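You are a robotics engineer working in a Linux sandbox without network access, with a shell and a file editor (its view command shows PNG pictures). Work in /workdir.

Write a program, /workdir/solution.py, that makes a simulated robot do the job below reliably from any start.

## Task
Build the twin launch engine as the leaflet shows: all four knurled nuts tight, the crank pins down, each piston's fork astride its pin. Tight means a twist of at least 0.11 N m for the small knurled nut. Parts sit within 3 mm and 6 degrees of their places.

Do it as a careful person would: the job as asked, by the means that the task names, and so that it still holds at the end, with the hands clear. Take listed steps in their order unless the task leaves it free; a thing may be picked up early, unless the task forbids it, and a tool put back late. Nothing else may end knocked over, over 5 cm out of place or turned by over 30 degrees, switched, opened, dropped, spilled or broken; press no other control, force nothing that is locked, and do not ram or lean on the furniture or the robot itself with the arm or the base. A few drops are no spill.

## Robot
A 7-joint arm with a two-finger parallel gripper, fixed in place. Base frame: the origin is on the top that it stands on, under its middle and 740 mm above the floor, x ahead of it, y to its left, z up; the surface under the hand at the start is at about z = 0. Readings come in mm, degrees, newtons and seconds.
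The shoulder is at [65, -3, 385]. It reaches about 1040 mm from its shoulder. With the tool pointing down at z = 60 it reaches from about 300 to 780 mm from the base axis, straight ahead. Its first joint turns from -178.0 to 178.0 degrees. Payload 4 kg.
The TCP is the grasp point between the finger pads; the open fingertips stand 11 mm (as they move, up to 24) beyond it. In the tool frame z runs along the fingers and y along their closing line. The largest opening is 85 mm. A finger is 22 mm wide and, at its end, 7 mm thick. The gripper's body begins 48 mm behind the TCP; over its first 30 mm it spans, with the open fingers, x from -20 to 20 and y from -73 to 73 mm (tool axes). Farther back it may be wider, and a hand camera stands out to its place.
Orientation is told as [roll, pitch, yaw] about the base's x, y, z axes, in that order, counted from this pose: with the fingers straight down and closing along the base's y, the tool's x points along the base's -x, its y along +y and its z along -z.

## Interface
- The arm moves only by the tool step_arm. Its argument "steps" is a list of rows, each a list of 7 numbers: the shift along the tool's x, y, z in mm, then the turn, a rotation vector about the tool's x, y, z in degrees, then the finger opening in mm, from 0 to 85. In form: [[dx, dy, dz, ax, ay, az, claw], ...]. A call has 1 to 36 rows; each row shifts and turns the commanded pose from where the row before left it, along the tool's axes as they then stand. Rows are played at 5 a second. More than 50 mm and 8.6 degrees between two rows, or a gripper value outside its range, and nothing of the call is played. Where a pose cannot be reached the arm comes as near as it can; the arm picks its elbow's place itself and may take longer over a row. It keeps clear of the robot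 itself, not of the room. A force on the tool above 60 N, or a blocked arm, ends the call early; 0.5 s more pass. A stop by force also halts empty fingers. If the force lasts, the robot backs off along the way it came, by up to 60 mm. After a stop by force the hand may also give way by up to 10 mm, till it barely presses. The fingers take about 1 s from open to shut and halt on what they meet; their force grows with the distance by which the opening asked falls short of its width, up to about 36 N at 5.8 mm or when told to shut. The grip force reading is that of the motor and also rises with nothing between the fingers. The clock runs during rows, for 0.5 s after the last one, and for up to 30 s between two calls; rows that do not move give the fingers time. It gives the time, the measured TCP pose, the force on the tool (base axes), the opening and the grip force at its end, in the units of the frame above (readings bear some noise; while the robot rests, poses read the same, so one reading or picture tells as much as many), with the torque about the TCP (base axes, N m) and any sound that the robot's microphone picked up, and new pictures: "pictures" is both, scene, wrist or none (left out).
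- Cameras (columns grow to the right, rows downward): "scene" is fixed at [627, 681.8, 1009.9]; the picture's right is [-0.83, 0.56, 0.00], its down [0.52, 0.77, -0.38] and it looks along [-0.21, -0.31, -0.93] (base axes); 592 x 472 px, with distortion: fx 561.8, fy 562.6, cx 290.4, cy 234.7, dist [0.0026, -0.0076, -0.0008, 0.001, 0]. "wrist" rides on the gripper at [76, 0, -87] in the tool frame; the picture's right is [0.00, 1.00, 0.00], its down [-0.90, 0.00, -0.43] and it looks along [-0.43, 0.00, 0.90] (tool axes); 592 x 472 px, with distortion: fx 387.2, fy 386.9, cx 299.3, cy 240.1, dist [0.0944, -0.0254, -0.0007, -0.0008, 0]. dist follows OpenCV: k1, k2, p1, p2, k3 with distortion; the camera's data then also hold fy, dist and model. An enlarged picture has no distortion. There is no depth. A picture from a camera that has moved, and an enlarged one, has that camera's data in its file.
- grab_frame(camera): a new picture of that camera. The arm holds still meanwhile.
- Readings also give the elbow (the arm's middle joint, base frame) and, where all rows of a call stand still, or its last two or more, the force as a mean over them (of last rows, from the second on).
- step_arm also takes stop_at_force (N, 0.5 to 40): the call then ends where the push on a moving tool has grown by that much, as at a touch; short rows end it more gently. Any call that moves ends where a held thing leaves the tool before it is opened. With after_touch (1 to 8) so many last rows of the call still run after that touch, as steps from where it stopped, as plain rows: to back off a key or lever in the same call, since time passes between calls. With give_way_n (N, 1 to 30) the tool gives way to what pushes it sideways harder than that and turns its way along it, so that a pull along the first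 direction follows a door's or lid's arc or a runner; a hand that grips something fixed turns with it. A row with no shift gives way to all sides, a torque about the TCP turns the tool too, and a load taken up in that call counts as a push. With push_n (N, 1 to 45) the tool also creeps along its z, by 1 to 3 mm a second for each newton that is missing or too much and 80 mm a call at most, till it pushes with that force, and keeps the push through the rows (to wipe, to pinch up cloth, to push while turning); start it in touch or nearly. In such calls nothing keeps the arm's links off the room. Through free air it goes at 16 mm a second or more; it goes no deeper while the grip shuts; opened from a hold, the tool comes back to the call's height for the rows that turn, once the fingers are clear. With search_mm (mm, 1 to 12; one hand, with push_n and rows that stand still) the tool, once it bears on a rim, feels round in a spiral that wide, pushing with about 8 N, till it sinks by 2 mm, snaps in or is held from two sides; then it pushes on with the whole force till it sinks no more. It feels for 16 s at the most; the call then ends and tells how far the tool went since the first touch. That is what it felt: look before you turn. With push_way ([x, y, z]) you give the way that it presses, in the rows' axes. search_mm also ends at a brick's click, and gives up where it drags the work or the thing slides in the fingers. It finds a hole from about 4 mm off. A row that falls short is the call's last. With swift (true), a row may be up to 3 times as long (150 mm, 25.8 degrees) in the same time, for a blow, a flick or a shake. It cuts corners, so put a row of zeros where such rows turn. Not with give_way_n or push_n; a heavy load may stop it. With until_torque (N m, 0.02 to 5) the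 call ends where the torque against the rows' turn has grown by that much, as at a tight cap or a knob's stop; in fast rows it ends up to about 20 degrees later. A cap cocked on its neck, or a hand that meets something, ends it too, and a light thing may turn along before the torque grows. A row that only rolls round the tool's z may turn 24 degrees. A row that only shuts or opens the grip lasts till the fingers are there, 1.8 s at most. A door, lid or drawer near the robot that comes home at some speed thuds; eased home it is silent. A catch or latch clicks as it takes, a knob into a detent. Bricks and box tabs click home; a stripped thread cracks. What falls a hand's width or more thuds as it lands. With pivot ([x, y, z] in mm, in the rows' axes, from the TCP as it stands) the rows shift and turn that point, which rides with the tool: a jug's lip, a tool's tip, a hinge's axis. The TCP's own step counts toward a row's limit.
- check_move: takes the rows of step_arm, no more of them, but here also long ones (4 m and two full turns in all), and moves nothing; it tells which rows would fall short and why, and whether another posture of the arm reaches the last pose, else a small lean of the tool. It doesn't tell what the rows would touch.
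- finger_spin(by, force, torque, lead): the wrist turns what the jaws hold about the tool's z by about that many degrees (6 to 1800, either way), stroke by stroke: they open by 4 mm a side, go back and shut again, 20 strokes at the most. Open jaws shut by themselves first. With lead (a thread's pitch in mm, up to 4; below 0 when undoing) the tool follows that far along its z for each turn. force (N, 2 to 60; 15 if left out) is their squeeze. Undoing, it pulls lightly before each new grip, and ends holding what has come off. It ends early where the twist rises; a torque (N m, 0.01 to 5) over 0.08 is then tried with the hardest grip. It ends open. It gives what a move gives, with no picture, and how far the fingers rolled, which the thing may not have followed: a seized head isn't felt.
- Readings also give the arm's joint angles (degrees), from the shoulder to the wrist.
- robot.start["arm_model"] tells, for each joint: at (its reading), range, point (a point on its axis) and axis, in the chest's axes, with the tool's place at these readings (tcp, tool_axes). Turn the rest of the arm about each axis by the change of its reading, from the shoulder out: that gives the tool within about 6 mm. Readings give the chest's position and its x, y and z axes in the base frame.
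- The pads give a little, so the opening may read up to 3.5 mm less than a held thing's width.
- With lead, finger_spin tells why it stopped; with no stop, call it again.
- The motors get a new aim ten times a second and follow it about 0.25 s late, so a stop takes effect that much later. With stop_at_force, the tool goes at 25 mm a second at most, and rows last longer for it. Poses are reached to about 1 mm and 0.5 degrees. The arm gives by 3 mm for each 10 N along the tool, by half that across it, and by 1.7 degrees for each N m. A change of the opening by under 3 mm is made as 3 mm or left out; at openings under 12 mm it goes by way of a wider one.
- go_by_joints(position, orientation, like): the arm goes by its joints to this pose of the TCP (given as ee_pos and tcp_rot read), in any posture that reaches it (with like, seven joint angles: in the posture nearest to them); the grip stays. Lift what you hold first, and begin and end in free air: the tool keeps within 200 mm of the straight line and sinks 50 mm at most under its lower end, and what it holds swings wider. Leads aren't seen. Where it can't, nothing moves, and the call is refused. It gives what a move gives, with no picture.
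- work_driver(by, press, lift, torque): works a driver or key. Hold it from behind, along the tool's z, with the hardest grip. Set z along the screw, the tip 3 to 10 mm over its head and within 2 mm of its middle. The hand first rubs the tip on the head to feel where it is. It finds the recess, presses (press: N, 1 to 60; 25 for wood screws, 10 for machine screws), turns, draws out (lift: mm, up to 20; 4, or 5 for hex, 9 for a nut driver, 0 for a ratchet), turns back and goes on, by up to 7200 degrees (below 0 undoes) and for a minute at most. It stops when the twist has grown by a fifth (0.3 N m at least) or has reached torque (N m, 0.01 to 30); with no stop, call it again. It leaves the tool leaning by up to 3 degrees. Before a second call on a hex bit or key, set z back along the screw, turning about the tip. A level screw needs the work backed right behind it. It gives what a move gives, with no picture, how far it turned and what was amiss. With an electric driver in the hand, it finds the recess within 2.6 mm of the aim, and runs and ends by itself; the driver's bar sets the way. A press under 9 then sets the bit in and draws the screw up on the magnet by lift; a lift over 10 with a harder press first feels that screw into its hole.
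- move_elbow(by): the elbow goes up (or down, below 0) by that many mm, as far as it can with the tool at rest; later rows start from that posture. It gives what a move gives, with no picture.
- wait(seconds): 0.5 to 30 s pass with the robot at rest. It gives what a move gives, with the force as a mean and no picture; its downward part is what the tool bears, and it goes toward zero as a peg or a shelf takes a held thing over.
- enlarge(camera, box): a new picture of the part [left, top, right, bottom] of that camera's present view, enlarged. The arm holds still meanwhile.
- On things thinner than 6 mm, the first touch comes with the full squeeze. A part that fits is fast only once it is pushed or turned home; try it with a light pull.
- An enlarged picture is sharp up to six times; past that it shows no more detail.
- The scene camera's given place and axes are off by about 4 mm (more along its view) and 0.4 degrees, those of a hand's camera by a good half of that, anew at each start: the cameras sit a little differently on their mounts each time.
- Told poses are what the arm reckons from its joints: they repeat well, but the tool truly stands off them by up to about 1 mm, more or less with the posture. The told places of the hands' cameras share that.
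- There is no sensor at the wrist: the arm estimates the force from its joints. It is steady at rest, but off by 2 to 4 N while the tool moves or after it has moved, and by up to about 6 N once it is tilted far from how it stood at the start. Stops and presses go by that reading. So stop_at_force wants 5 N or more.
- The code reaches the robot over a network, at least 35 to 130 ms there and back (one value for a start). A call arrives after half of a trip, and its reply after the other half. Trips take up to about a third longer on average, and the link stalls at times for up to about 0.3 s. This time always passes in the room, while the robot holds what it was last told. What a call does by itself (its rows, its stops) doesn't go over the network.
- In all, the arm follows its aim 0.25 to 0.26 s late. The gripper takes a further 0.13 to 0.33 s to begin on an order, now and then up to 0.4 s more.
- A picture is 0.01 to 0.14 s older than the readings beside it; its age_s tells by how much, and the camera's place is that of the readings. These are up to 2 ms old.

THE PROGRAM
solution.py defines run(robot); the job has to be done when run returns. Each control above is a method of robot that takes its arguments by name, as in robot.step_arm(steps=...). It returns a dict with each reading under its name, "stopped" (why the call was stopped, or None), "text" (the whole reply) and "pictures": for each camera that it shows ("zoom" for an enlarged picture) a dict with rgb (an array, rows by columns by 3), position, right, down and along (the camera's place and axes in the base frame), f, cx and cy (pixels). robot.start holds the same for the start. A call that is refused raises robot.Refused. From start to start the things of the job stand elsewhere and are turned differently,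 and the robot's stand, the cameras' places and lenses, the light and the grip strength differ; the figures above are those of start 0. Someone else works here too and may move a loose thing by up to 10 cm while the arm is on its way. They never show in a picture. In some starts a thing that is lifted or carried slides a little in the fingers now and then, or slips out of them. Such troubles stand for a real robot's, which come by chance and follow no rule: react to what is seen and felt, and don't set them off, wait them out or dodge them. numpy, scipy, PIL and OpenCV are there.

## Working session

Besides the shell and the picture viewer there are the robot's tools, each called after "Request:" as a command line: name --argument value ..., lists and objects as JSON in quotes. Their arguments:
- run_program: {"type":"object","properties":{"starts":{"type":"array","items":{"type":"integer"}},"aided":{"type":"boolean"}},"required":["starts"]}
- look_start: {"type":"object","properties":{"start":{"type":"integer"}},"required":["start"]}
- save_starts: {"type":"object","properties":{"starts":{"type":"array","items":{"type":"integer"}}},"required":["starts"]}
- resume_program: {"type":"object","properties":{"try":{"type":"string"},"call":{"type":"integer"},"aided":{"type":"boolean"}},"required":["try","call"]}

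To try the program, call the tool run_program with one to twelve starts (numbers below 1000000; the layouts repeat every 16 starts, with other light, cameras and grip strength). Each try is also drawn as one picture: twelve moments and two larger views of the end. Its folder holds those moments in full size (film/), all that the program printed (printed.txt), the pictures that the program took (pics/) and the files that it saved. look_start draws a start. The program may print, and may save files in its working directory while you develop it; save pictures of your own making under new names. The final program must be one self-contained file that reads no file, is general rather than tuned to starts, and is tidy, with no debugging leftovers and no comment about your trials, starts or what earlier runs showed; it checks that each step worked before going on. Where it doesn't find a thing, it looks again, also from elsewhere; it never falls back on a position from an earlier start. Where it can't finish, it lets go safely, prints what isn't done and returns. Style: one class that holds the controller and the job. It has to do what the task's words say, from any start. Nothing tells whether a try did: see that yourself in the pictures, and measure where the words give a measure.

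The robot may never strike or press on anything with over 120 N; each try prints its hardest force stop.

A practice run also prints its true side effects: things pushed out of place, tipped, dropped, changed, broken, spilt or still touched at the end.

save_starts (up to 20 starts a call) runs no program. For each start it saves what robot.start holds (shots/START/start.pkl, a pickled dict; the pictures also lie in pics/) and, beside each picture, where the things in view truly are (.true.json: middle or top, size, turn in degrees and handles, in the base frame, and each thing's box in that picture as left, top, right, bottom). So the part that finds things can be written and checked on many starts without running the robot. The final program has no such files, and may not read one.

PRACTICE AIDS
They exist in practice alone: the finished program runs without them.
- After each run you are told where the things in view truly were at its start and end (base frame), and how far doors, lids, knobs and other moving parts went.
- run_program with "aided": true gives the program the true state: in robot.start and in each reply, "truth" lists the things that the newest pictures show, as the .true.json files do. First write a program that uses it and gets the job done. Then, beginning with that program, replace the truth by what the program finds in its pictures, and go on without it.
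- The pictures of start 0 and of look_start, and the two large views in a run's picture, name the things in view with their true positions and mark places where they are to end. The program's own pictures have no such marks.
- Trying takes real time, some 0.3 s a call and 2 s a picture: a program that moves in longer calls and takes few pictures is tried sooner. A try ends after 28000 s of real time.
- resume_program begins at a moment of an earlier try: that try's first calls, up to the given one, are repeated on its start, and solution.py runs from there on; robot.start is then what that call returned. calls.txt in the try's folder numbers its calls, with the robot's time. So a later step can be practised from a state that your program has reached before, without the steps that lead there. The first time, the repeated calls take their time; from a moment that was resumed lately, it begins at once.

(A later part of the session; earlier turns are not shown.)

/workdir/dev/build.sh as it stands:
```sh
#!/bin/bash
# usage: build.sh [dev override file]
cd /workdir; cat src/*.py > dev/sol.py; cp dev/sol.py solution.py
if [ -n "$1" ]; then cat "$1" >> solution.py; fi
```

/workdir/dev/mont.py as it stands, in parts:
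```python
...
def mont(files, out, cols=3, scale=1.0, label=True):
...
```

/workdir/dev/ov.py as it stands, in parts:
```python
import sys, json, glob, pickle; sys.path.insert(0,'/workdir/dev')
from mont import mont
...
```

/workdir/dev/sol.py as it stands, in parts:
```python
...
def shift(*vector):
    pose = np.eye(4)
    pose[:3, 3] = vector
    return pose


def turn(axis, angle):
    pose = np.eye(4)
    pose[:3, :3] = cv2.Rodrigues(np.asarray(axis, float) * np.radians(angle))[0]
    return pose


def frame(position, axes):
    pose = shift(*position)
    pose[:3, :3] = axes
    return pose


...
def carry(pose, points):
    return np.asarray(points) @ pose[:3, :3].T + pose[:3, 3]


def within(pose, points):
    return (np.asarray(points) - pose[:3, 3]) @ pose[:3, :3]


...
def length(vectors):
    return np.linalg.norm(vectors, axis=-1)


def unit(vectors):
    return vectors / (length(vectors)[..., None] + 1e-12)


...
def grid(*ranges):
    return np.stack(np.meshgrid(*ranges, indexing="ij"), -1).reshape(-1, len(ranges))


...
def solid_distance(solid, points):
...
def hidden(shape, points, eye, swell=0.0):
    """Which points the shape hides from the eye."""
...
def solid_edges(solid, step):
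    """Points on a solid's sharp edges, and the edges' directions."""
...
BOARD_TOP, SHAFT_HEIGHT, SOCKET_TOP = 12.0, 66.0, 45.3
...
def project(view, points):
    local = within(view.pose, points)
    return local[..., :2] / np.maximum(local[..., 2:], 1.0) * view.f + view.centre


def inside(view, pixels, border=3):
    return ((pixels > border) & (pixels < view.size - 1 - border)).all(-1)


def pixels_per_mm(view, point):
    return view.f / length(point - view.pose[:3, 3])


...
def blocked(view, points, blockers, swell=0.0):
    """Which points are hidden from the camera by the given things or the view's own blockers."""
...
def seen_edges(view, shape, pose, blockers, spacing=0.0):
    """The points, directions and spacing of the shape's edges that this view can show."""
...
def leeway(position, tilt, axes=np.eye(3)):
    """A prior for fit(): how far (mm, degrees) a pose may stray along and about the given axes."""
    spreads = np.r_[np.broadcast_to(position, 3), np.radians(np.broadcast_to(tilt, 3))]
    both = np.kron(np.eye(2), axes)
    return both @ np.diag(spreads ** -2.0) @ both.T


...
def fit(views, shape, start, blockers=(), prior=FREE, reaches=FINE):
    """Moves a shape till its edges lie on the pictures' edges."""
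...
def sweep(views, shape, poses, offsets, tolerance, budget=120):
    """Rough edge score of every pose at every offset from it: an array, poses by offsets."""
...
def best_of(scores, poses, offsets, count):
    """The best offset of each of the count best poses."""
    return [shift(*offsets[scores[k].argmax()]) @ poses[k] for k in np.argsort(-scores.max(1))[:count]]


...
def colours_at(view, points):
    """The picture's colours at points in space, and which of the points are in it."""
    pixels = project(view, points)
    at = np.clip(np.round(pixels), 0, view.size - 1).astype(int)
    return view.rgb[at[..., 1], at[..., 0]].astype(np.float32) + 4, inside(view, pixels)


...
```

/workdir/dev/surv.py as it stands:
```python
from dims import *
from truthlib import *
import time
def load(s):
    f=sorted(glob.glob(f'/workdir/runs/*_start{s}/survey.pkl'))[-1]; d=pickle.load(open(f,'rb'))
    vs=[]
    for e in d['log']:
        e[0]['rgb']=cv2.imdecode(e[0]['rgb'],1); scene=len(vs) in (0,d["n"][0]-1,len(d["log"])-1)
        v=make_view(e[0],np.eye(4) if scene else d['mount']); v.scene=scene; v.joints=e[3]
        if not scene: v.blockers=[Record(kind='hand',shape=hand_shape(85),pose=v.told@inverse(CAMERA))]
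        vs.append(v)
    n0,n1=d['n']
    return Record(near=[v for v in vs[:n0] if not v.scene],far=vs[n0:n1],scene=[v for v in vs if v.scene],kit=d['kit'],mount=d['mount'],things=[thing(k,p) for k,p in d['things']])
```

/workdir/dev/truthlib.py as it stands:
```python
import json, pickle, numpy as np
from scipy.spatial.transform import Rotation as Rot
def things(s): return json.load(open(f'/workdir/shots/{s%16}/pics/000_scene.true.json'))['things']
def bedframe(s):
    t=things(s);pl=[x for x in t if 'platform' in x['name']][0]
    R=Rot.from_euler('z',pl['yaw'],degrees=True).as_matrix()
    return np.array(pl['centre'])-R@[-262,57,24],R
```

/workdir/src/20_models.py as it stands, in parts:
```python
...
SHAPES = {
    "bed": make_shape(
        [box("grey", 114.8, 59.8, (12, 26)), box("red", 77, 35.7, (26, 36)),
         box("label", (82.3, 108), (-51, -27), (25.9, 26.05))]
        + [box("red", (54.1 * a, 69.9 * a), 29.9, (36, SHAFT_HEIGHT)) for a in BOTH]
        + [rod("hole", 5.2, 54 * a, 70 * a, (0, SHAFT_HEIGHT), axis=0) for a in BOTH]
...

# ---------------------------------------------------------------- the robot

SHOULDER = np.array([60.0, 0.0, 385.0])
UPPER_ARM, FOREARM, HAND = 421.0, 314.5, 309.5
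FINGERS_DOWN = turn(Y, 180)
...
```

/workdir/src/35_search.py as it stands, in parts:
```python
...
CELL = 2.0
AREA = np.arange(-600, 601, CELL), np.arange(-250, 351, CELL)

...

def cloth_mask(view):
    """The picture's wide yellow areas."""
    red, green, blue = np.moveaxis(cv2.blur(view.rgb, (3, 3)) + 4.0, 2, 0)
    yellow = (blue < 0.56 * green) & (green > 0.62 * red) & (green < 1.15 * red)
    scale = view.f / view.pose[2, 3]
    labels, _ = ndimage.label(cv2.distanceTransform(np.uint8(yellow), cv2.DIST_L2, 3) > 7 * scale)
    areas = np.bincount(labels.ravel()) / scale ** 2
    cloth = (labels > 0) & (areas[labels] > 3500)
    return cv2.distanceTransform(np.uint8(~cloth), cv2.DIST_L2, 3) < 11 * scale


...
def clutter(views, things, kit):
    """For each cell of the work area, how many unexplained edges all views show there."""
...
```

```bash
cd /workdir
cat >> src/35_search.py <<'EOF'


def spots_in(found):
    """The places where a clutter map has something, each with the cells around it, in the kit's frame."""
    smooth = ndimage.gaussian_filter(found, 2)
    cells = grid(*AREA, [0])
    busy = cells[ndimage.maximum_filter(found, 5).ravel() > 0.06]
    spots = []
    for number in sorted(np.flatnonzero(smooth > 0.06), key=lambda n: -smooth.flat[n]):
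        if all(length(cells[number] - spot.middle) > 20 for spot in spots):
            spots.append(Record(middle=cells[number], cells=busy[length(busy - cells[number]) < 20]))
    return spots


@lru_cache(None)
def attitudes(kind, odd):
    """How a part may lie, plainly or also oddly: poses with its middle over the origin and its foot at 0."""
    part, shape = PARTS[kind], SHAPES[kind]
    lengthwise = frame((0, 0, 0), np.roll(np.eye(3), -part.axis, 0)) if part.axis != 1 else turn(Z, -90)
    poses = []
    for pitch, roll in itertools.product(*part.odd) if odd else part.plain:
        span = 180 if part.ends_alike and pitch == 0 and roll % 180 == 0 else 360
        reach = shape.radius * (np.cos(np.radians(pitch)) if part.round else 1)
        for yaw in np.linspace(0, span, int(np.radians(span) * reach / 4.5) + 1, endpoint=False):
            pose = turn(Z, yaw) @ turn(Y, -pitch) @ turn(X, roll) @ lengthwise @ shift(*-shape.middle)
            poses.append(shift(0, 0, -carry(pose, shape.edges)[:, 2].min()) @ pose)
    return np.array(poses)


def best_views(views, point, things, count):
    """The views that show a place, the most unlike ones first."""
    around = point + grid([-12, 12], [-12, 12], [0])
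    rated = [(view, (inside(view, project(view, around), 12) & ~blocked(view, around, things)).mean())
             for view in views if inside(view, project(view, point))]
    chosen = []
    while rated and len(chosen) < count:
        ways = [unit(view.pose[:3, 3] - point) for view in chosen]
        worth = [share * min([length(unit(view.pose[:3, 3] - point) - way) + 0.05 for way in ways] + [0.5])
                 for view, share in rated]
        chosen.append(rated.pop(int(np.argmax(worth)))[0])
    return chosen
EOF
python - <<'EOF'
s=open('/workdir/src/20_models.py').read()
s=s.replace('''

# ---------------------------------------------------------------- the robot
''','''

def part(count, axis, is_round, ends_alike, plain, pitches, rolls=(0,)):
    """A kind of part: its main axis, its symmetry, and its (pitch, roll) as it lies plainly or oddly."""
    return Record(count=count, axis=axis, round=is_round, ends_alike=ends_alike, plain=plain, odd=(pitches, rolls))


PARTS = {
    "crank": part(1, 0, False, False, [(0, 0), (0, 78), (0, -78)], (0, 7, -7, 15, -15), (0, 78, -78)),
    "platform": part(1, 0, False, True, [(0, 0)], (0, 10, 20, 30), (0, 15, -15, 30, -30, 90)),
    "piston": part(2, 2, False, False, [(3, 90)], (4, -7, 15, -15), (90, 0)),
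    "wheel": part(1, 2, True, True, [(0, 0), (90, 0)], range(0, 91, 15)),
    "pillar": part(4, 2, True, True, [(0, 0)], (0, 10, 20, 30, 90)),
    "cylinder": part(2, 2, True, False, [(90, 0), (0, 0)], range(-90, 91, 15)),
    "keep": part(2, 1, False, True, [(0, 0), (0, 90), (0, -90)], (0, 12, 24), (0, 22, -22, 90, -90, 180)),
    "head": part(2, 2, True, False, [(90, 0)], range(-90, 91, 15)),
    "nut": part(4, 2, True, True, [(90, 0), (0, 0)], range(0, 91, 22)),
}


# ---------------------------------------------------------------- the robot
''')
open('/workdir/src/20_models.py','w').write(s)
EOF
dev/build.sh
cat > dev/t_det.py <<'EOF'
from surv import *
def fixed(d): return [t for t in d.things if t.kind not in PARTS]
def ground(things,pts):
    """height of known things under points"""
    out=[]
    for t in things:
        if t.kind in('board','bed','rests'):
            for s in t.shape.solids:
                if (solid_distance(s,within(t.pose,pts+(0,0,carry(t.pose,s.pose[:3,3])[2]))) < 0).any(): out.append(s.pose[2,3]+s.half[2])
    return out
def search(d,things,kind,spot,odd):
    shape=SHAPES[kind]; mid=carry(d.kit,spot.middle)
    views=best_views(d.far,mid+20*Z,things,3)
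    if not views: return None
    x,y=spot.middle[:2]; e=max(abs(x)-370,abs(y+35)-155)
    levels=[12] if e<-25 else [0] if e>25 else [0,12]
    if odd and len(levels)>1: levels=[0,6,12]
    cells=spot.cells-spot.middle
    if shape.radius>25: cells=cells[(cells[:,:2].sum(1)%4==0)]
    offs=np.vstack([cells+h*Z for h in levels])@d.kit[:3,:3].T
    poses=d.kit@shift(*spot.middle)@attitudes(kind,odd)
    sc=sweep(views,shape,poses,offs,1.6,50)
    return Record(kind=kind,rough=sc.max(),starts=best_of(sc,poses,offs,3),views=views,spot=spot)
if __name__=='__main__':
  for s in map(int,sys.argv[1:]):
    d=load(s); things=list(d.things); t0=time.time()
    for t in things:
        if t.kind in PARTS:
            f=fit(best_views(d.far,carry(t.pose,t.shape.middle),[],4),t.shape,t.pose,[o for o in things if o is not t],leeway(3,2),(3,1.5,.8)); print(t.kind,round(f.score,2),within(t.pose,f.pose[:3,3]),end=' '); t.pose=f.pose
    C=clutter(d.far,things,d.kit); spots=spots_in(C); print('\nspots',len(spots),time.time()-t0)
    for kind in ('crank','wheel','cylinder','keep','head','nut'):
        t0=time.time(); R=[search(d,things,kind,sp,False) for sp in spots]; R=sorted([r for r in R if r],key=lambda r:-r.rough); t1=time.time()
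        print(kind,len(attitudes(kind,False)),len(attitudes(kind,True)),'%.1f'%(t1-t0),end=': ')
        for r in R[:7]:
            f=max((fit(r.views,SHAPES[kind],p,things,leeway(4,10),(3,1.5,.8)) for p in r.starts[:2]),key=lambda f:f.score)
            print('%.2f/%.2f%s'%(r.rough,f.score,within(d.kit,carry(f.pose,SHAPES[kind].middle)).round().astype(int).tolist()),end=' ')
        print('%.1f'%(time.time()-t1))
EOF
cd dev; python t_det.py 0 8
```

```text
pillar 0.35 [ 0.18 -1.33  3.02] pillar 0.38 [ 0.42 -2.08 -1.18] pillar 0.42 [-0.85  0.39 -0.66] pillar 0.4 [-0.8   0.14  0.  ] piston 0.42 [ 0.4   0.91 -1.04] piston 0.36 [ 0.63  0.72 -0.79] platform 0.48 [ 0.27 -0.12 -0.45] 
spots 106 3.3546478748321533
crank 393 1965 77.4: 0.64/0.43[-53, -153, 22] 0.63/0.38[-54, -152, 20] 0.60/0.39[-36, -135, 22] 0.58/0.39[-36, -135, 22] 0.57/0.39[-36, -135, 22] 0.57/0.35[-51, -155, 23] 0.48/0.22[-65, -164, 22] 3.7
wheel 27 199 4.9: 0.75/0.49[164, -85, 47] 0.72/0.49[164, -85, 47] 0.70/0.49[164, -85, 47] 0.62/0.36[-475, 87, 20] 0.57/0.35[-475, 87, 20] 0.55/0.17[-442, 91, 37] 0.52/0.47[165, -85, 47] 1.7
cylinder 46 345 8.0: 0.82/0.38[255, -68, 38] 0.79/0.38[255, -68, 38] 0.79/0.38[255, -68, 38] 0.77/0.38[333, 7, 38] 0.76/0.37[333, 7, 38] 0.75/0.38[333, 7, 38] 0.60/0.23[351, -172, 28] 1.6
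keep 108 732 19.1: 0.69/0.44[-167, 2, 21] 0.67/0.43[-176, -135, 18] 0.63/0.40[-167, 1, 20] 0.63/0.25[-31, -124, 19] 0.63/0.40[-167, 1, 20] 0.62/0.49[-177, -134, 18] 0.62/0.49[-177, -134, 18] 1.5
head 1 216 1.1: 0.83/0.43[241, 98, 23] 0.83/0.43[351, -172, 22] 0.83/0.43[351, -172, 22] 0.82/0.43[241, 98, 23] 0.80/0.43[241, 98, 23] 0.79/0.44[351, -172, 22] 0.73/0.44[241, 98, 23] 0.7
nut 9 40 3.6: 0.83/0.54[-311, -15, 19] 0.82/0.62[-363, -125, 19] 0.81/0.44[-242, -27, 16] 0.78/0.41[-376, 43, 9] 0.69/0.41[88, -38, 18] 0.69/0.35[-49, -139, 27] 0.69/0.34[-20, -107, 28] 0.5
pillar 0.37 [ 0.   -1.04  0.05] pillar 0.37 [-0.1  -1.02  0.05] pillar 0.41 [-0.32 -0.18 -0.51] pillar 0.44 [-0.17 -0.45  0.  ] piston 0.34 [0.07 2.7  0.86] piston 0.29 [-0.57  1.32  3.13] platform 0.41 [-0.27  0.08 -0.27] 
spots 84 3.2009618282318115
crank 393 1965 60.7: 0.61/0.28[-44, -105, 22] 0.59/0.30[-24, -119, 22] 0.59/0.31[-23, -119, 23] 0.54/0.28[-45, -106, 22] 0.53/0.28[-44, -105, 22] 0.52/0.26[-23, -118, 20] 0.44/0.17[-11, -131, 23] 3.2
wheel 27 199 4.1: 0.78/0.35[4, 94, 47] 0.75/0.35[4, 94, 47] 0.49/0.26[6, 92, 49] 0.49/0.15[26, -156, 50] 0.48/0.32[3, 97, 44] 0.47/0.14[-46, -93, 48] 0.47/0.15[-39, -98, 47] 1.9
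cylinder 46 345 6.9: 0.74/0.38[187, 115, 38] 0.73/0.31[267, -123, 38] 0.72/0.38[187, 115, 38] 0.72/0.38[187, 115, 38] 0.72/0.30[267, -123, 38] 0.71/0.30[267, -123, 37] 0.57/0.30[267, -123, 40] 1.8
keep 108 732 15.4: 0.72/0.39[-309, -115, 21] 0.71/0.39[-309, -115, 21] 0.57/0.24[-2, -137, 22] 0.57/0.22[-55, -102, 22] 0.56/0.22[-54, -102, 23] 0.56/0.23[-2, -137, 24] 0.56/0.22[-38, -118, 22] 1.6
head 1 216 1.0: 0.76/0.33[168, 0, 23] 0.74/0.30[169, -1, 24] 0.74/0.30[169, -1, 24] 0.70/0.30[168, 0, 23] 0.68/0.33[168, 0, 23] 0.64/0.30[169, -1, 24] 0.61/0.26[382, -108, 15] 0.8
nut 9 40 2.8: 0.81/0.42[-157, -2, 19] 0.79/0.46[-202, -185, 16] 0.79/0.44[-240, -140, 17] 0.75/0.42[-349, 57, 19] 0.68/0.30[-323, -1, 19] 0.65/0.39[88, -32, 23] 0.64/0.33[168, 0, 25] 0.5
```

```bash
cd /workdir; cat > /tmp/v.py <<'EOF'
import sys; sys.path.insert(0,'/workdir/dev')
from t_det import *
ims=[]
for s in (0,1,2,3,4,5,6,7,8,9,11,12,14,15):
    d=load(s); things=list(d.things)
    C=clutter(d.far,things,d.kit)
    im=cv2.applyColorMap(np.uint8(np.clip(C.T[::-1]*255/0.4,0,255)),cv2.COLORMAP_TURBO)[...,::-1].copy()
    cv2.putText(im,str(s),(560,20),0,.6,(255,255,255)); ims.append(im)
mont(ims,'/tmp/a.png',3,1)
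EOF
python /tmp/v.py
```

```text
(no output)
```

View /tmp/a.png

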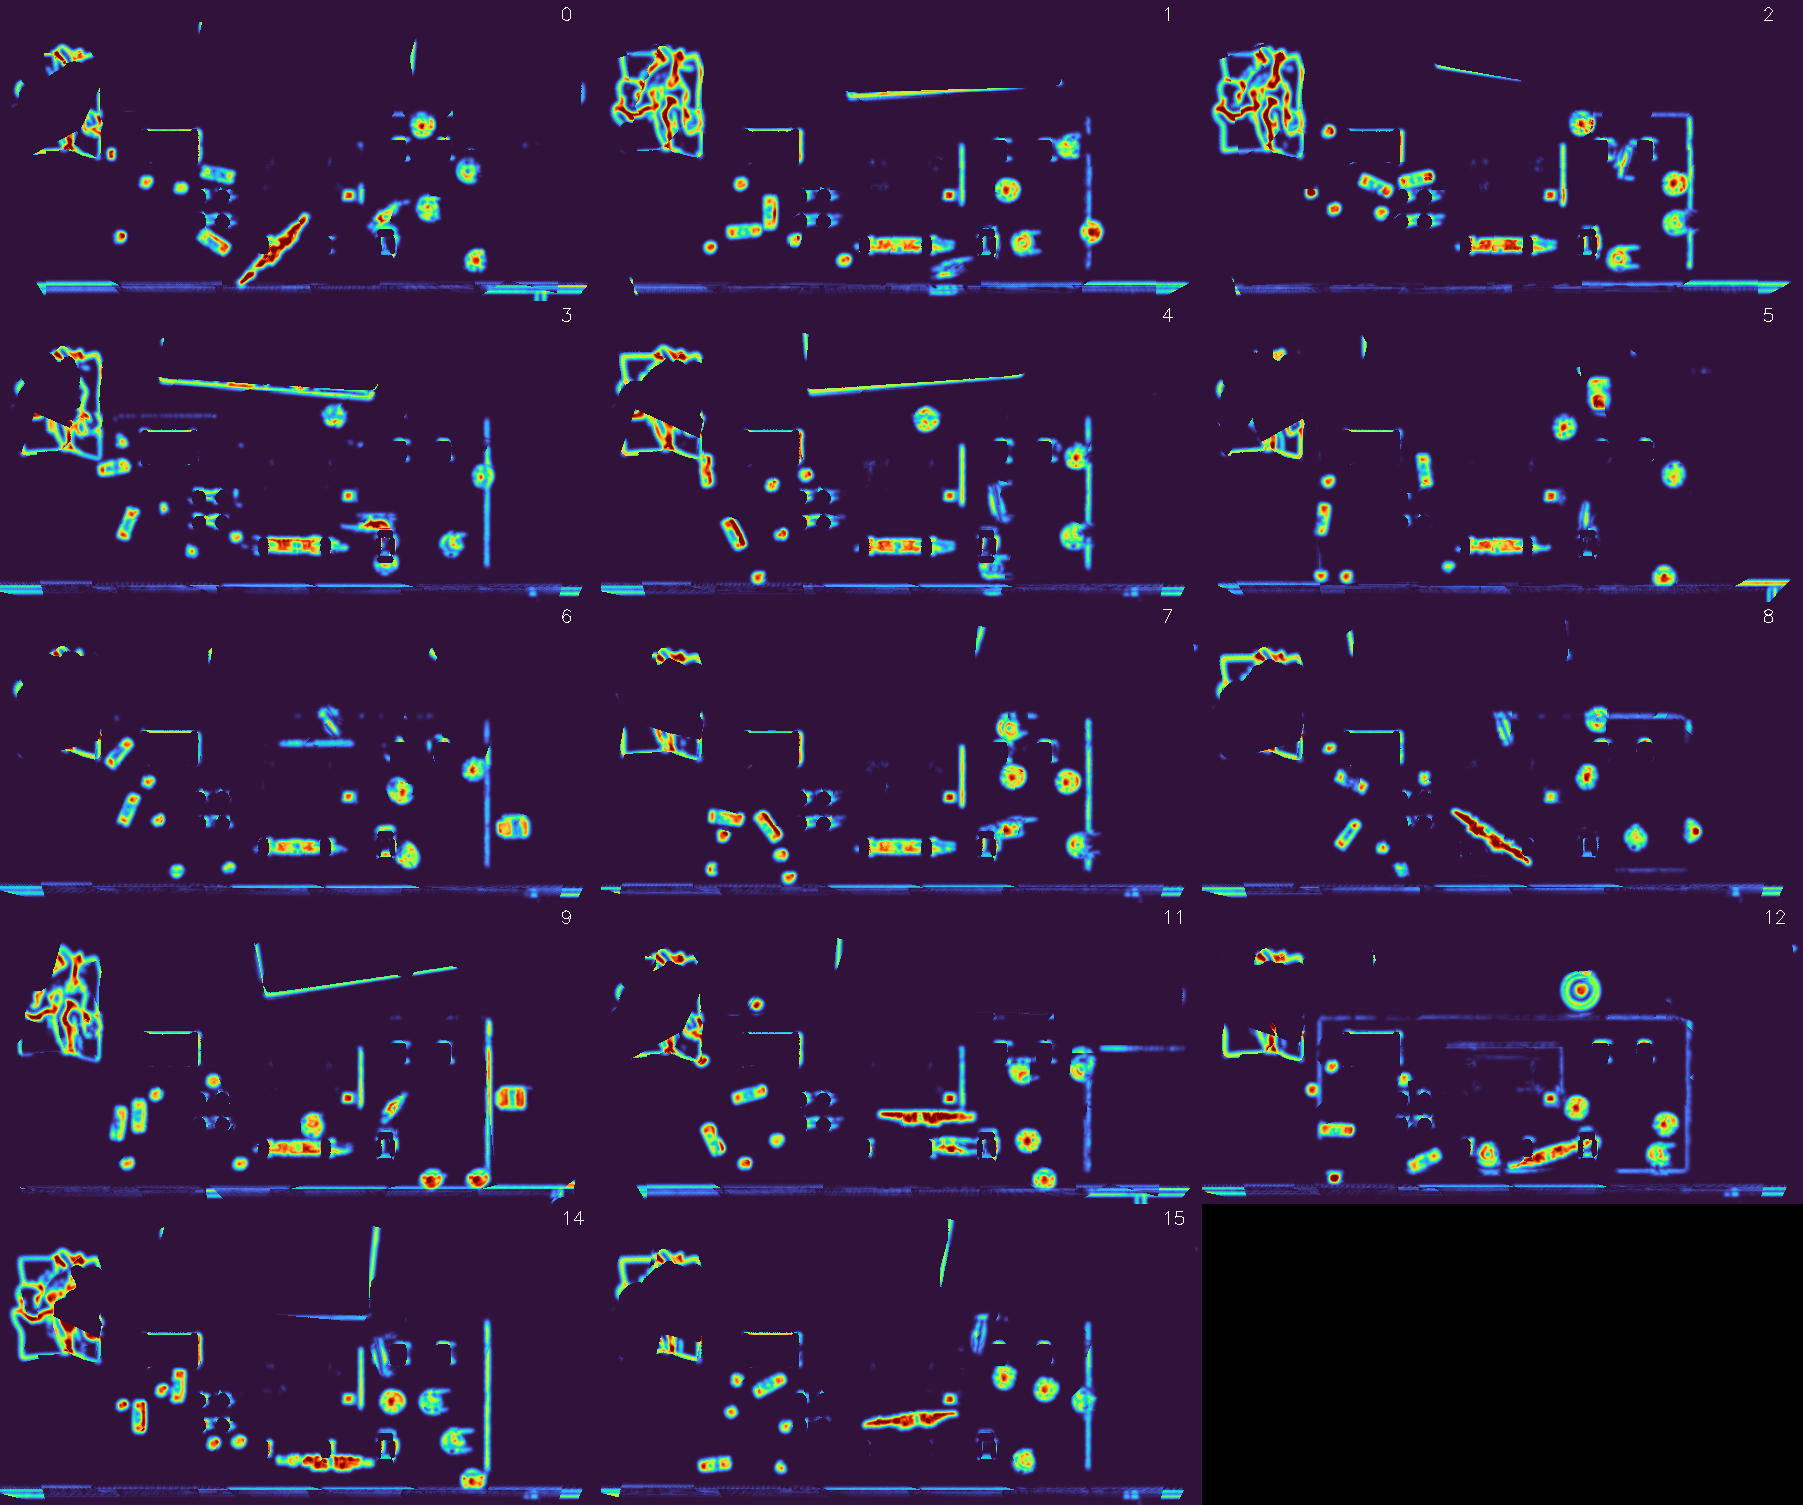

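```bash
cd /workdir; cat > /tmp/v.py <<'EOF'
import sys; sys.path.insert(0,'/workdir/dev')
from t_det import *
def col(d,pts):
    c=np.vstack([ (lambda a,b:a[b&~blocked(v,pts,())])(*colours_at(v,pts)) for v in d.far])
    return np.percentile(c[:,2]/c[:,1],[10,50,90]),np.percentile(c[:,1]/c[:,0],[10,50,90])
for s in (0,1,2,3,6,8,9,14):
    d=load(s)
    print(s,'wood',*col(d,carry(d.kit,grid(np.arange(-300,300,10),np.arange(-180,110,10),[12]))),'cloth',*col(d,carry(d.kit,grid(np.arange(-540,-420,5),np.arange(80,220,5),[10]))))
EOF
python /tmp/v.py
```

```text
0 wood [0.73 0.77 1.01] [0.48 0.91 0.99] cloth [0.24 0.31 0.49] [0.82 0.88 0.91]
1 wood [0.72 0.77 0.98] [0.58 0.86 0.93] cloth [0.23 0.35 0.52] [0.77 0.84 0.91]
2 wood [0.75 0.8  1.  ] [0.58 0.86 0.95] cloth [0.25 0.42 0.62] [0.76 0.87 0.99]
3 wood [0.7  0.76 0.97] [0.41 0.84 0.96] cloth [0.25 0.42 0.55] [0.76 0.86 0.97]
6 wood [0.65 0.71 0.91] [0.41 0.8  0.87] cloth [0.21 0.3  0.46] [0.72 0.78 0.84]
8 wood [0.7  0.75 0.97] [0.45 0.83 0.91] cloth [0.24 0.33 0.49] [0.76 0.82 0.9 ]
9 wood [0.71 0.76 0.97] [0.46 0.83 0.9 ] cloth [0.24 0.43 0.57] [0.75 0.85 0.95]
14 wood [0.73 0.79 1.01] [0.46 0.84 0.92] cloth [0.25 0.41 0.56] [0.76 0.85 0.96]
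```

```bash
cd /workdir; python - <<'EOF'
s=open('src/35_search.py').read()
a=s.index("def cloth_mask("); 
s=s[:a]+'''def wood_colour(views, kit):
    points = carry(kit, grid(np.arange(-350, 351, 10), np.arange(-180, -60, 10), [BOARD_TOP]))
    return np.median(np.vstack([colours[shown] for colours, shown in (colours_at(v, points) for v in views)]), 0)


def tints(colours, wood):
    """How much yellower and how much redder than the board's wood the colours are."""
    red, green, blue = np.moveaxis(np.log(colours / wood), -1, 0)
    return green - blue, red - green


def colour_match(views, shape, pose, blockers, wood):
    """How well the pictures bear out the colours of a shape at a pose, from 0 to 1."""
    looks = {"brass": lambda yellow, red: np.minimum(yellow / 0.25, 3 - red / 0.2),
             "red": lambda yellow, red: red / 0.4,
             "stave": lambda yellow, red: red / 0.2,
             "steel": lambda yellow, red: np.minimum(2 - yellow / 0.2, 3 - np.abs(red) / 0.15)}
    agreed = {colour: [] for colour in looks}
    for view in views:
        points = carry(pose, shape.skin)
        colours, shown = colours_at(view, points)
        shown &= ~hidden(shape, shape.skin, within(pose, view.pose[:3, 3])) & ~blocked(view, points, blockers)
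        for colour, look in looks.items():
            agreed[colour] += list(np.clip(look(*tints(colours[shown & (shape.colours == colour)], wood)), 0, 1))
    return min([np.mean(values) for values in agreed.values() if len(values) > 12], default=0.5)


def loose_edges(view, things):
    """The picture's strong edges that belong to none of the known things, and where these hide it."""
    edges = np.uint8(length(view.tensor) > max(0.5, 5 * view.noise) ** 2)
    cover = np.zeros_like(edges)
    for thing in [*things, *view.blockers]:
        scale = min(pixels_per_mm(view, carry(thing.pose, thing.shape.middle)), view.f / view.pose[2, 3] * 1.3)
        solids = thing.shape.solids
        if thing.kind in ("board", "bed"):
            solids = [solid for solid in solids if solid.colour == "label"]
            for pixel in project(view, seen_edges(view, thing.shape, thing.pose, ())[0]).astype(int):
                cv2.circle(edges, pixel, int(2.5 * scale + 1), 0, -1)
        for solid in solids:
            points = carry(thing.pose, solid_edges(solid, solid.half[:2].max() / 3)[0])
            points = points[within(view.pose, points)[:, 2] > 10]
            if len(points):
                hull = cv2.convexHull(np.clip(project(view, points), -9000, 9000).astype(np.int32))
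                margin = 8 if thing.kind in ("hand", "leaflet", "stand") else 2.2
                cv2.polylines(cover, [hull], True, 1, int(2 * margin * scale) + 1)
                cv2.fillConvexPoly(cover, hull, 1)
    return edges * (1 - cover), cover


def chart(views, things, kit, wood):
    """Maps of the work area: unexplained edges that all views show, what none shows, and the cloth."""
    cells = carry(kit, grid(*AREA, [18]))
    least, total, yellow, seen = np.ones(len(cells)), *np.zeros((3, len(cells)))
    for view in views:
        pixels = project(view, cells)
        shown = np.flatnonzero(inside(view, pixels))
        if len(shown):
            edges, cover = loose_edges(view, things)
            column, row = pixels[shown].astype(int).T
            blur = 3.5 * pixels_per_mm(view, cells[shown].mean(0))
            density, covered = (cv2.GaussianBlur(np.float32(layer), (0, 0), blur)[row, column]
                                for layer in (edges, cover))
            shown, density = shown[covered < 0.4], density[covered < 0.4] * blur / 8
            least[shown] = np.minimum(least[shown], density)
            total[shown] += density
            yellow[shown] += tints(colours_at(view, cells[shown] - 12 * Z)[0], wood)[0]
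            seen[shown] += 1
    least, total, yellow, seen = (layer.reshape(len(AREA[0]), -1) for layer in (least, total, yellow, seen))
    busy = np.sqrt(least * total / np.maximum(seen, 1))
    labels, _ = ndimage.label(ndimage.binary_opening(yellow > 0.3 * seen, np.ones((7, 7))))
    cloth = (labels > 0) & (np.bincount(labels.ravel())[labels] * CELL ** 2 > 5000)
    busy[ndimage.binary_dilation(ndimage.binary_fill_holes(cloth), iterations=3)] = 0
    return Record(busy=busy - ndimage.grey_opening(busy, (int(220 / CELL), 1)), unseen=seen == 0, cloth=cloth)


def cell_of(points):
    return tuple(np.clip(np.round((points[..., k] - AREA[k][0]) / CELL), 0, len(AREA[k]) - 1).astype(int)
                 for k in (0, 1))


def spots_in(busy):
    """The places, in the kit's frame, where the map shows something."""
    smooth = ndimage.gaussian_filter(busy, 2.5)
    cells, spots = grid(*AREA, [0]), np.zeros((0, 3))
    for number in sorted(np.flatnonzero(smooth > 0.075), key=lambda n: -smooth.flat[n]):
        if (length(spots - cells[number]) > 21).all():
            spots = np.vstack([spots, cells[number]])
    return spots


'''+s[s.index("@lru_cache(None)\ndef attitudes"):]+'''

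def likely_poses(views, kind, spot, area, things, kit, odd):
    """The poses of a part near a spot that a quick look favours, each with its rough score."""
    shape, poses = SHAPES[kind], attitudes(kind, odd)
    cells = grid(*[np.arange(-21, 22, 3.0 if shape.radius > 20 else 2.0)] * 2, [0])
    cells = cells[length(cells) < 22]
    filled = np.maximum(np.minimum(area.busy / 0.05, 1), area.unseen)
    marks = shape.middle + 0.8 * (shape.edges[np.argsort(shape.edges[:, PARTS[kind].axis], kind="stable")]
                                  - shape.middle)[np.linspace(0, len(shape.edges) - 1, 14).astype(int)]
    marks = np.array([carry(pose, marks) for pose in poses])
    fits = filled[cell_of(spot + cells[:, None, None] + marks)].mean(2) > 0.8
    if not fits.any():
        return []
    around = carry(kit, spot + cells[::7])
    ground = [height_under(things, around).min(), height_under(things, around).max()]
    levels = np.linspace(*ground, 1 + int((ground[1] - ground[0] + 3) / (6 if odd else 12)))
    offsets = np.vstack([cells[fits.any(1)] + level * Z for level in levels]) @ kit[:3, :3].T
    poses = kit @ shift(*spot) @ poses[fits.any(0)]
    scores = sweep(best_views(views, carry(kit, spot + 20 * Z), things, 3), shape, poses, offsets, 1.6, 50)
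    return list(zip(np.sort(scores.max(1))[::-1], best_of(scores, poses, offsets, 3)))


def height_under(things, points):
    """The height of the board, bed or mat at the points."""
    heights = np.zeros(len(points))
    for thing in things:
        for solid in thing.shape.solids[:2] if thing.kind in ("board", "bed") else ():
            local = within(thing.pose @ solid.pose, points)
            over = (np.abs(local[:, :2]) < solid.half[:2]).all(1)
            heights[over] = np.maximum(heights[over], solid.pose[2, 3] + solid.half[2])
    return heights


def judge(views, shape, pose, things, wood, prior, reaches):
    """A fit, with its worth by edges and colours."""
    found = fit(views, shape, pose, things, prior, reaches)
    found.colour = colour_match(views, shape, found.pose, things, wood)
    found.worth = found.score * min(1.0, 0.45 + found.colour)
    return found
'''
open('src/35_search.py','w').write(s)
EOF
dev/build.sh
cat > dev/t_det.py <<'EOF'
from surv import *
NAMES=dict(crank='crank',keep='keep',wheel='wheel',cylinder='lagged',head='head',nut='nut')
def truth(s,kind,K):
    p,R=bedframe(s); return [within(frame(p,R),np.array(t['centre'],float)) for t in things(s) if NAMES[kind] in t['name']]
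if __name__=='__main__':
  for s in map(int,sys.argv[1:]):
    d=load(s); T=list(d.things); T0=t0=time.time(); wood=wood_colour(d.far,d.kit)
    for t in T:
        if t.kind in PARTS:
            f=judge(best_views(d.far,carry(t.pose,t.shape.middle),[],4),t.shape,t.pose,[o for o in T if o is not t],wood,leeway((2,2,.5),2),(3,1.5,.8)); t.pose=f.pose
    A=chart(d.far,T,d.kit,wood); print(s,'spots',len(spots_in(A.busy)),'cloth',A.cloth.sum()*4)
    for kind in ('crank','wheel','cylinder','keep','head','nut'):
        t0=time.time(); sh=SHAPES[kind]; res=[]; spots=spots_in(A.busy)
        for odd in (False,True):
            R=sorted([r for sp in spots for r in likely_poses(d.far,kind,sp,A,T,d.kit,odd)],key=lambda r:-r[0])
            tried=[]
            for rough,p in R:
                m=carry(p,sh.middle)
                if sum(length(m-q)<10 for q in tried)>=2: continue
                tried.append(m)
                f=judge(best_views(d.far,m,T,4),sh,p,T,wood,leeway(4,10),(3,1.5,.8)); f.rough=rough; f.mid=carry(f.pose,sh.middle); f.odd=odd; res.append(f)
                if len(tried)>=4*PARTS[kind].count+6: break
        res.sort(key=lambda f:-f.worth); out=[]
        for f in res:
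            if all(length(f.mid-g.mid)>sh.radius*.6 for g in out): out.append(f)
        tr=truth(s,kind,d.kit); print(' ',kind,'%.0fs'%(time.time()-t0),end=': ')
        for k,f in enumerate(out[:PARTS[kind].count+1]):
            m=within(d.kit,f.mid); e=min(length(m-q) for q in tr)
            ax=f.pose[2,PARTS[kind].axis]
            print('|' if k==PARTS[kind].count else '','%d/%d/%d'%(f.rough*100,f.score*100,f.colour*100),('e%.0f'%e if e<15 else m.round().astype(int).tolist()),'p%.0f%s'%(np.degrees(np.arcsin(ax)),'o'*f.odd),end=' ')
        print()
        for f in out[:PARTS[kind].count]:
            T.append(thing(kind,f.pose)); pts=within(d.kit,carry(f.pose,sh.points)); m=np.zeros_like(A.unseen); m[cell_of(pts)]=True
            m=ndimage.binary_dilation(m,iterations=3); A.busy[m]=0; A.unseen|=m
    pickle.dump([(t.kind,t.pose) for t in T],open(f'/tmp/det{s}.pkl','wb'))
EOF
cd dev; export OMP_NUM_THREADS=1 OPENBLAS_NUM_THREADS=1; (python t_det.py 0 4 > /tmp/o1 2>&1 & python t_det.py 8 12 > /tmp/o2 2>&1; wait); cat /tmp/o1 /tmp/o2
```

```text
0 spots 66 cloth 30360
  crank 77s:  67/39/80 e1 p0 
  wheel 17s:  72/45/58 e1 p0 | 56/40/0 [479, -268, 25] p15o 
  cylinder 41s:  77/38/76 e1 p89  78/36/84 e1 p89 | 58/23/35 [352, -173, 27] p86 
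  keep 50s:  66/42/84 e1 p-0  68/39/90 e3 p-1 | 50/56/15 [538, -225, 11] p-0 
  head 34s:  87/42/90 e1 p89  82/40/81 e2 p88 | 53/30/39 [104, -43, 16] p79 
  nut 6s:  80/50/51 e1 p87o  66/49/50 [97, -36, 15] p-19  85/45/76 [-311, -15, 19] p89o  76/41/92 [-241, -27, 19] p88 | 76/40/65 [-377, 43, 5] p1 
4 spots 81 cloth 31656
  crank 111s:  61/40/81 e1 p0 | 42/10/13 [322, 41, 28] p-5 
  wheel 22s:  71/48/49 e1 p1 | 46/29/12 [-539, -229, 41] p-2 
  cylinder 62s:  75/41/76 e1 p90  79/40/76 e1 p89 | 60/22/52 [349, 38, 24] p83 
  keep 81s:  76/46/56 e5 p1  72/44/57 e2 p1 | 49/57/0 [-182, 279, -2] p-1 
  head 55s:  86/46/85 e1 p90  80/42/90 e1 p89 | 58/30/75 [341, -114, 25] p-58o 
  nut 10s:  80/61/56 [-288, -205, 7] p85o  82/55/63 [-243, -117, 18] p87o  78/54/81 e1 p88o  80/52/85 [-194, 2, 19] p87 | 62/43/58 [-325, -134, 19] p73o 
8 spots 46 cloth 31564
  crank 52s:  58/29/79 e3 p0 | 37/9/12 [195, 90, 25] p0 
  wheel 10s:  75/37/60 e1 p1 | 45/27/17 [-540, -232, 40] p1 
  cylinder 28s:  73/39/68 e2 p90  72/28/79 e2 p88 | 51/16/48 [167, 2, 37] p75o 
  keep 26s:  61/39/71 e0 p1  71/39/72 e3 p-1 | 46/54/14 [532, -228, 7] p-2 
  head 18s:  78/30/83 e2 p45o  80/29/88 e2 p88 | 48/21/39 [195, 50, 23] p74 
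  nut 4s:  70/46/87 e2 p82o  76/44/77 [-240, -140, 17] p84o  83/39/58 [-349, 57, 19] p79o  81/36/74 [-157, -2, 19] p88o | 55/52/13 [556, -227, 5] p-3 
12 spots 62 cloth 30936
  crank 108s:  62/26/76 e5 p-0 
  wheel 18s:  71/37/66 e3 p90 | 49/32/13 [-555, -228, 40] p-1 
  cylinder 38s:  76/33/75 e3 p90  71/29/70 e2 p86 | 57/18/49 [324, -93, 35] p86 
  keep 40s:  62/42/65 e7 p-0  65/35/68 e4 p0 | 50/63/0 [-550, -237, 19] p29o 
  head 23s:  80/35/86 e3 p89  75/29/82 e3 p88 | 53/21/44 [190, 52, 32] p-14o 
  nut 4s:  80/59/53 e6 p75o  54/55/25 [562, -225, 6] p-2  78/37/71 [-343, 23, 22] p85  70/36/66 [-198, -2, 27] p68o | 64/38/40 [203, 60, 25] p5 
```

```bash
cd /workdir; python - <<'EOF'
s=open('src/35_search.py').read()
s=s.replace("np.arange(-250, 351, CELL)","np.arange(-222, 351, CELL)")
s=s.replace("""    filled = np.maximum(np.minimum(area.busy / 0.05, 1), area.unseen)
""","")
s=s.replace("""    fits = filled[cell_of(spot + cells[:, None, None] + marks)].mean(2) > 0.8
""","""    at = cell_of(spot + cells[:, None, None] + marks)
    filled = np.minimum(area.busy[at] / 0.06, 1)
    fits = (filled.mean(2) > 0.45) & (np.maximum(filled, area.unseen[at]).mean(2) > 0.82)
""")
open('src/35_search.py','w').write(s)
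EOF
dev/build.sh; cd dev; export OMP_NUM_THREADS=1 OPENBLAS_NUM_THREADS=1; python -m cProfile -o /tmp/prof t_det.py 4 ; python -c "
import pstats; pstats.Stats('/tmp/prof').sort_stats('tottime').print_stats(12)" | tail -18 | cut -c1-150
```

```text
4 spots 78 cloth 31656
  crank 61s:  61/40/81 e1 p0 
  wheel 18s:  71/48/49 e1 p1 | 48/22/1 [-385, 6, 37] p12o 
  cylinder 47s:  75/41/76 e1 p90  79/40/76 e1 p89 | 60/22/52 [349, 38, 24] p83 
  keep 54s:  76/46/56 e5 p1  72/44/57 e2 p1 | 50/56/0 [-182, 277, -1] p4o 
  head 45s:  86/46/85 e1 p90  80/42/90 e1 p89 | 51/21/42 [107, -39, 29] p-13o 
  nut 9s:  80/61/56 [-288, -205, 7] p85o  82/55/63 [-243, -117, 18] p87o  78/54/81 e1 p88o  80/52/85 [-194, 2, 19] p87 | 60/42/93 [104, -38, 21] p-17 
   Ordered by: internal time
   List reduced from 2438 to 12 due to restriction <12>

   ncalls  tottime  percall  cumtime  percall filename:lineno(function)
  1560892   64.039    0.000   64.039    0.000 {method 'reduce' of 'numpy.ufunc' objects}
      646   61.037    0.094  175.898    0.272 /workdir/dev/sol.py:570(sweep)
   255916   17.406    0.000   59.992    0.000 /workdir/dev/sol.py:420(inside)
      726   14.937    0.021  209.499    0.289 /workdir/dev/sol.py:764(likely_poses)
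   243128   10.963    0.000   21.049    0.000 /workdir/dev/sol.py:109(ray_span)
  1190831    5.837    0.000    5.968    0.000 /workdir/dev/sol.py:46(within)
   107991    5.046    0.000   28.312    0.000 /workdir/dev/sol.py:123(hidden)
      510    4.621    0.009   10.667    0.021 /workdir/dev/sol.py:493(best_step)
   468379    4.610    0.000    4.610    0.000 {method 'round' of 'numpy.ndarray' objects}
     2214    4.173    0.002    9.276    0.004 /workdir/dev/sol.py:721(<genexpr>)
   497543    3.622    0.000    5.570    0.000 /workdir/dev/sol.py:415(project)
```

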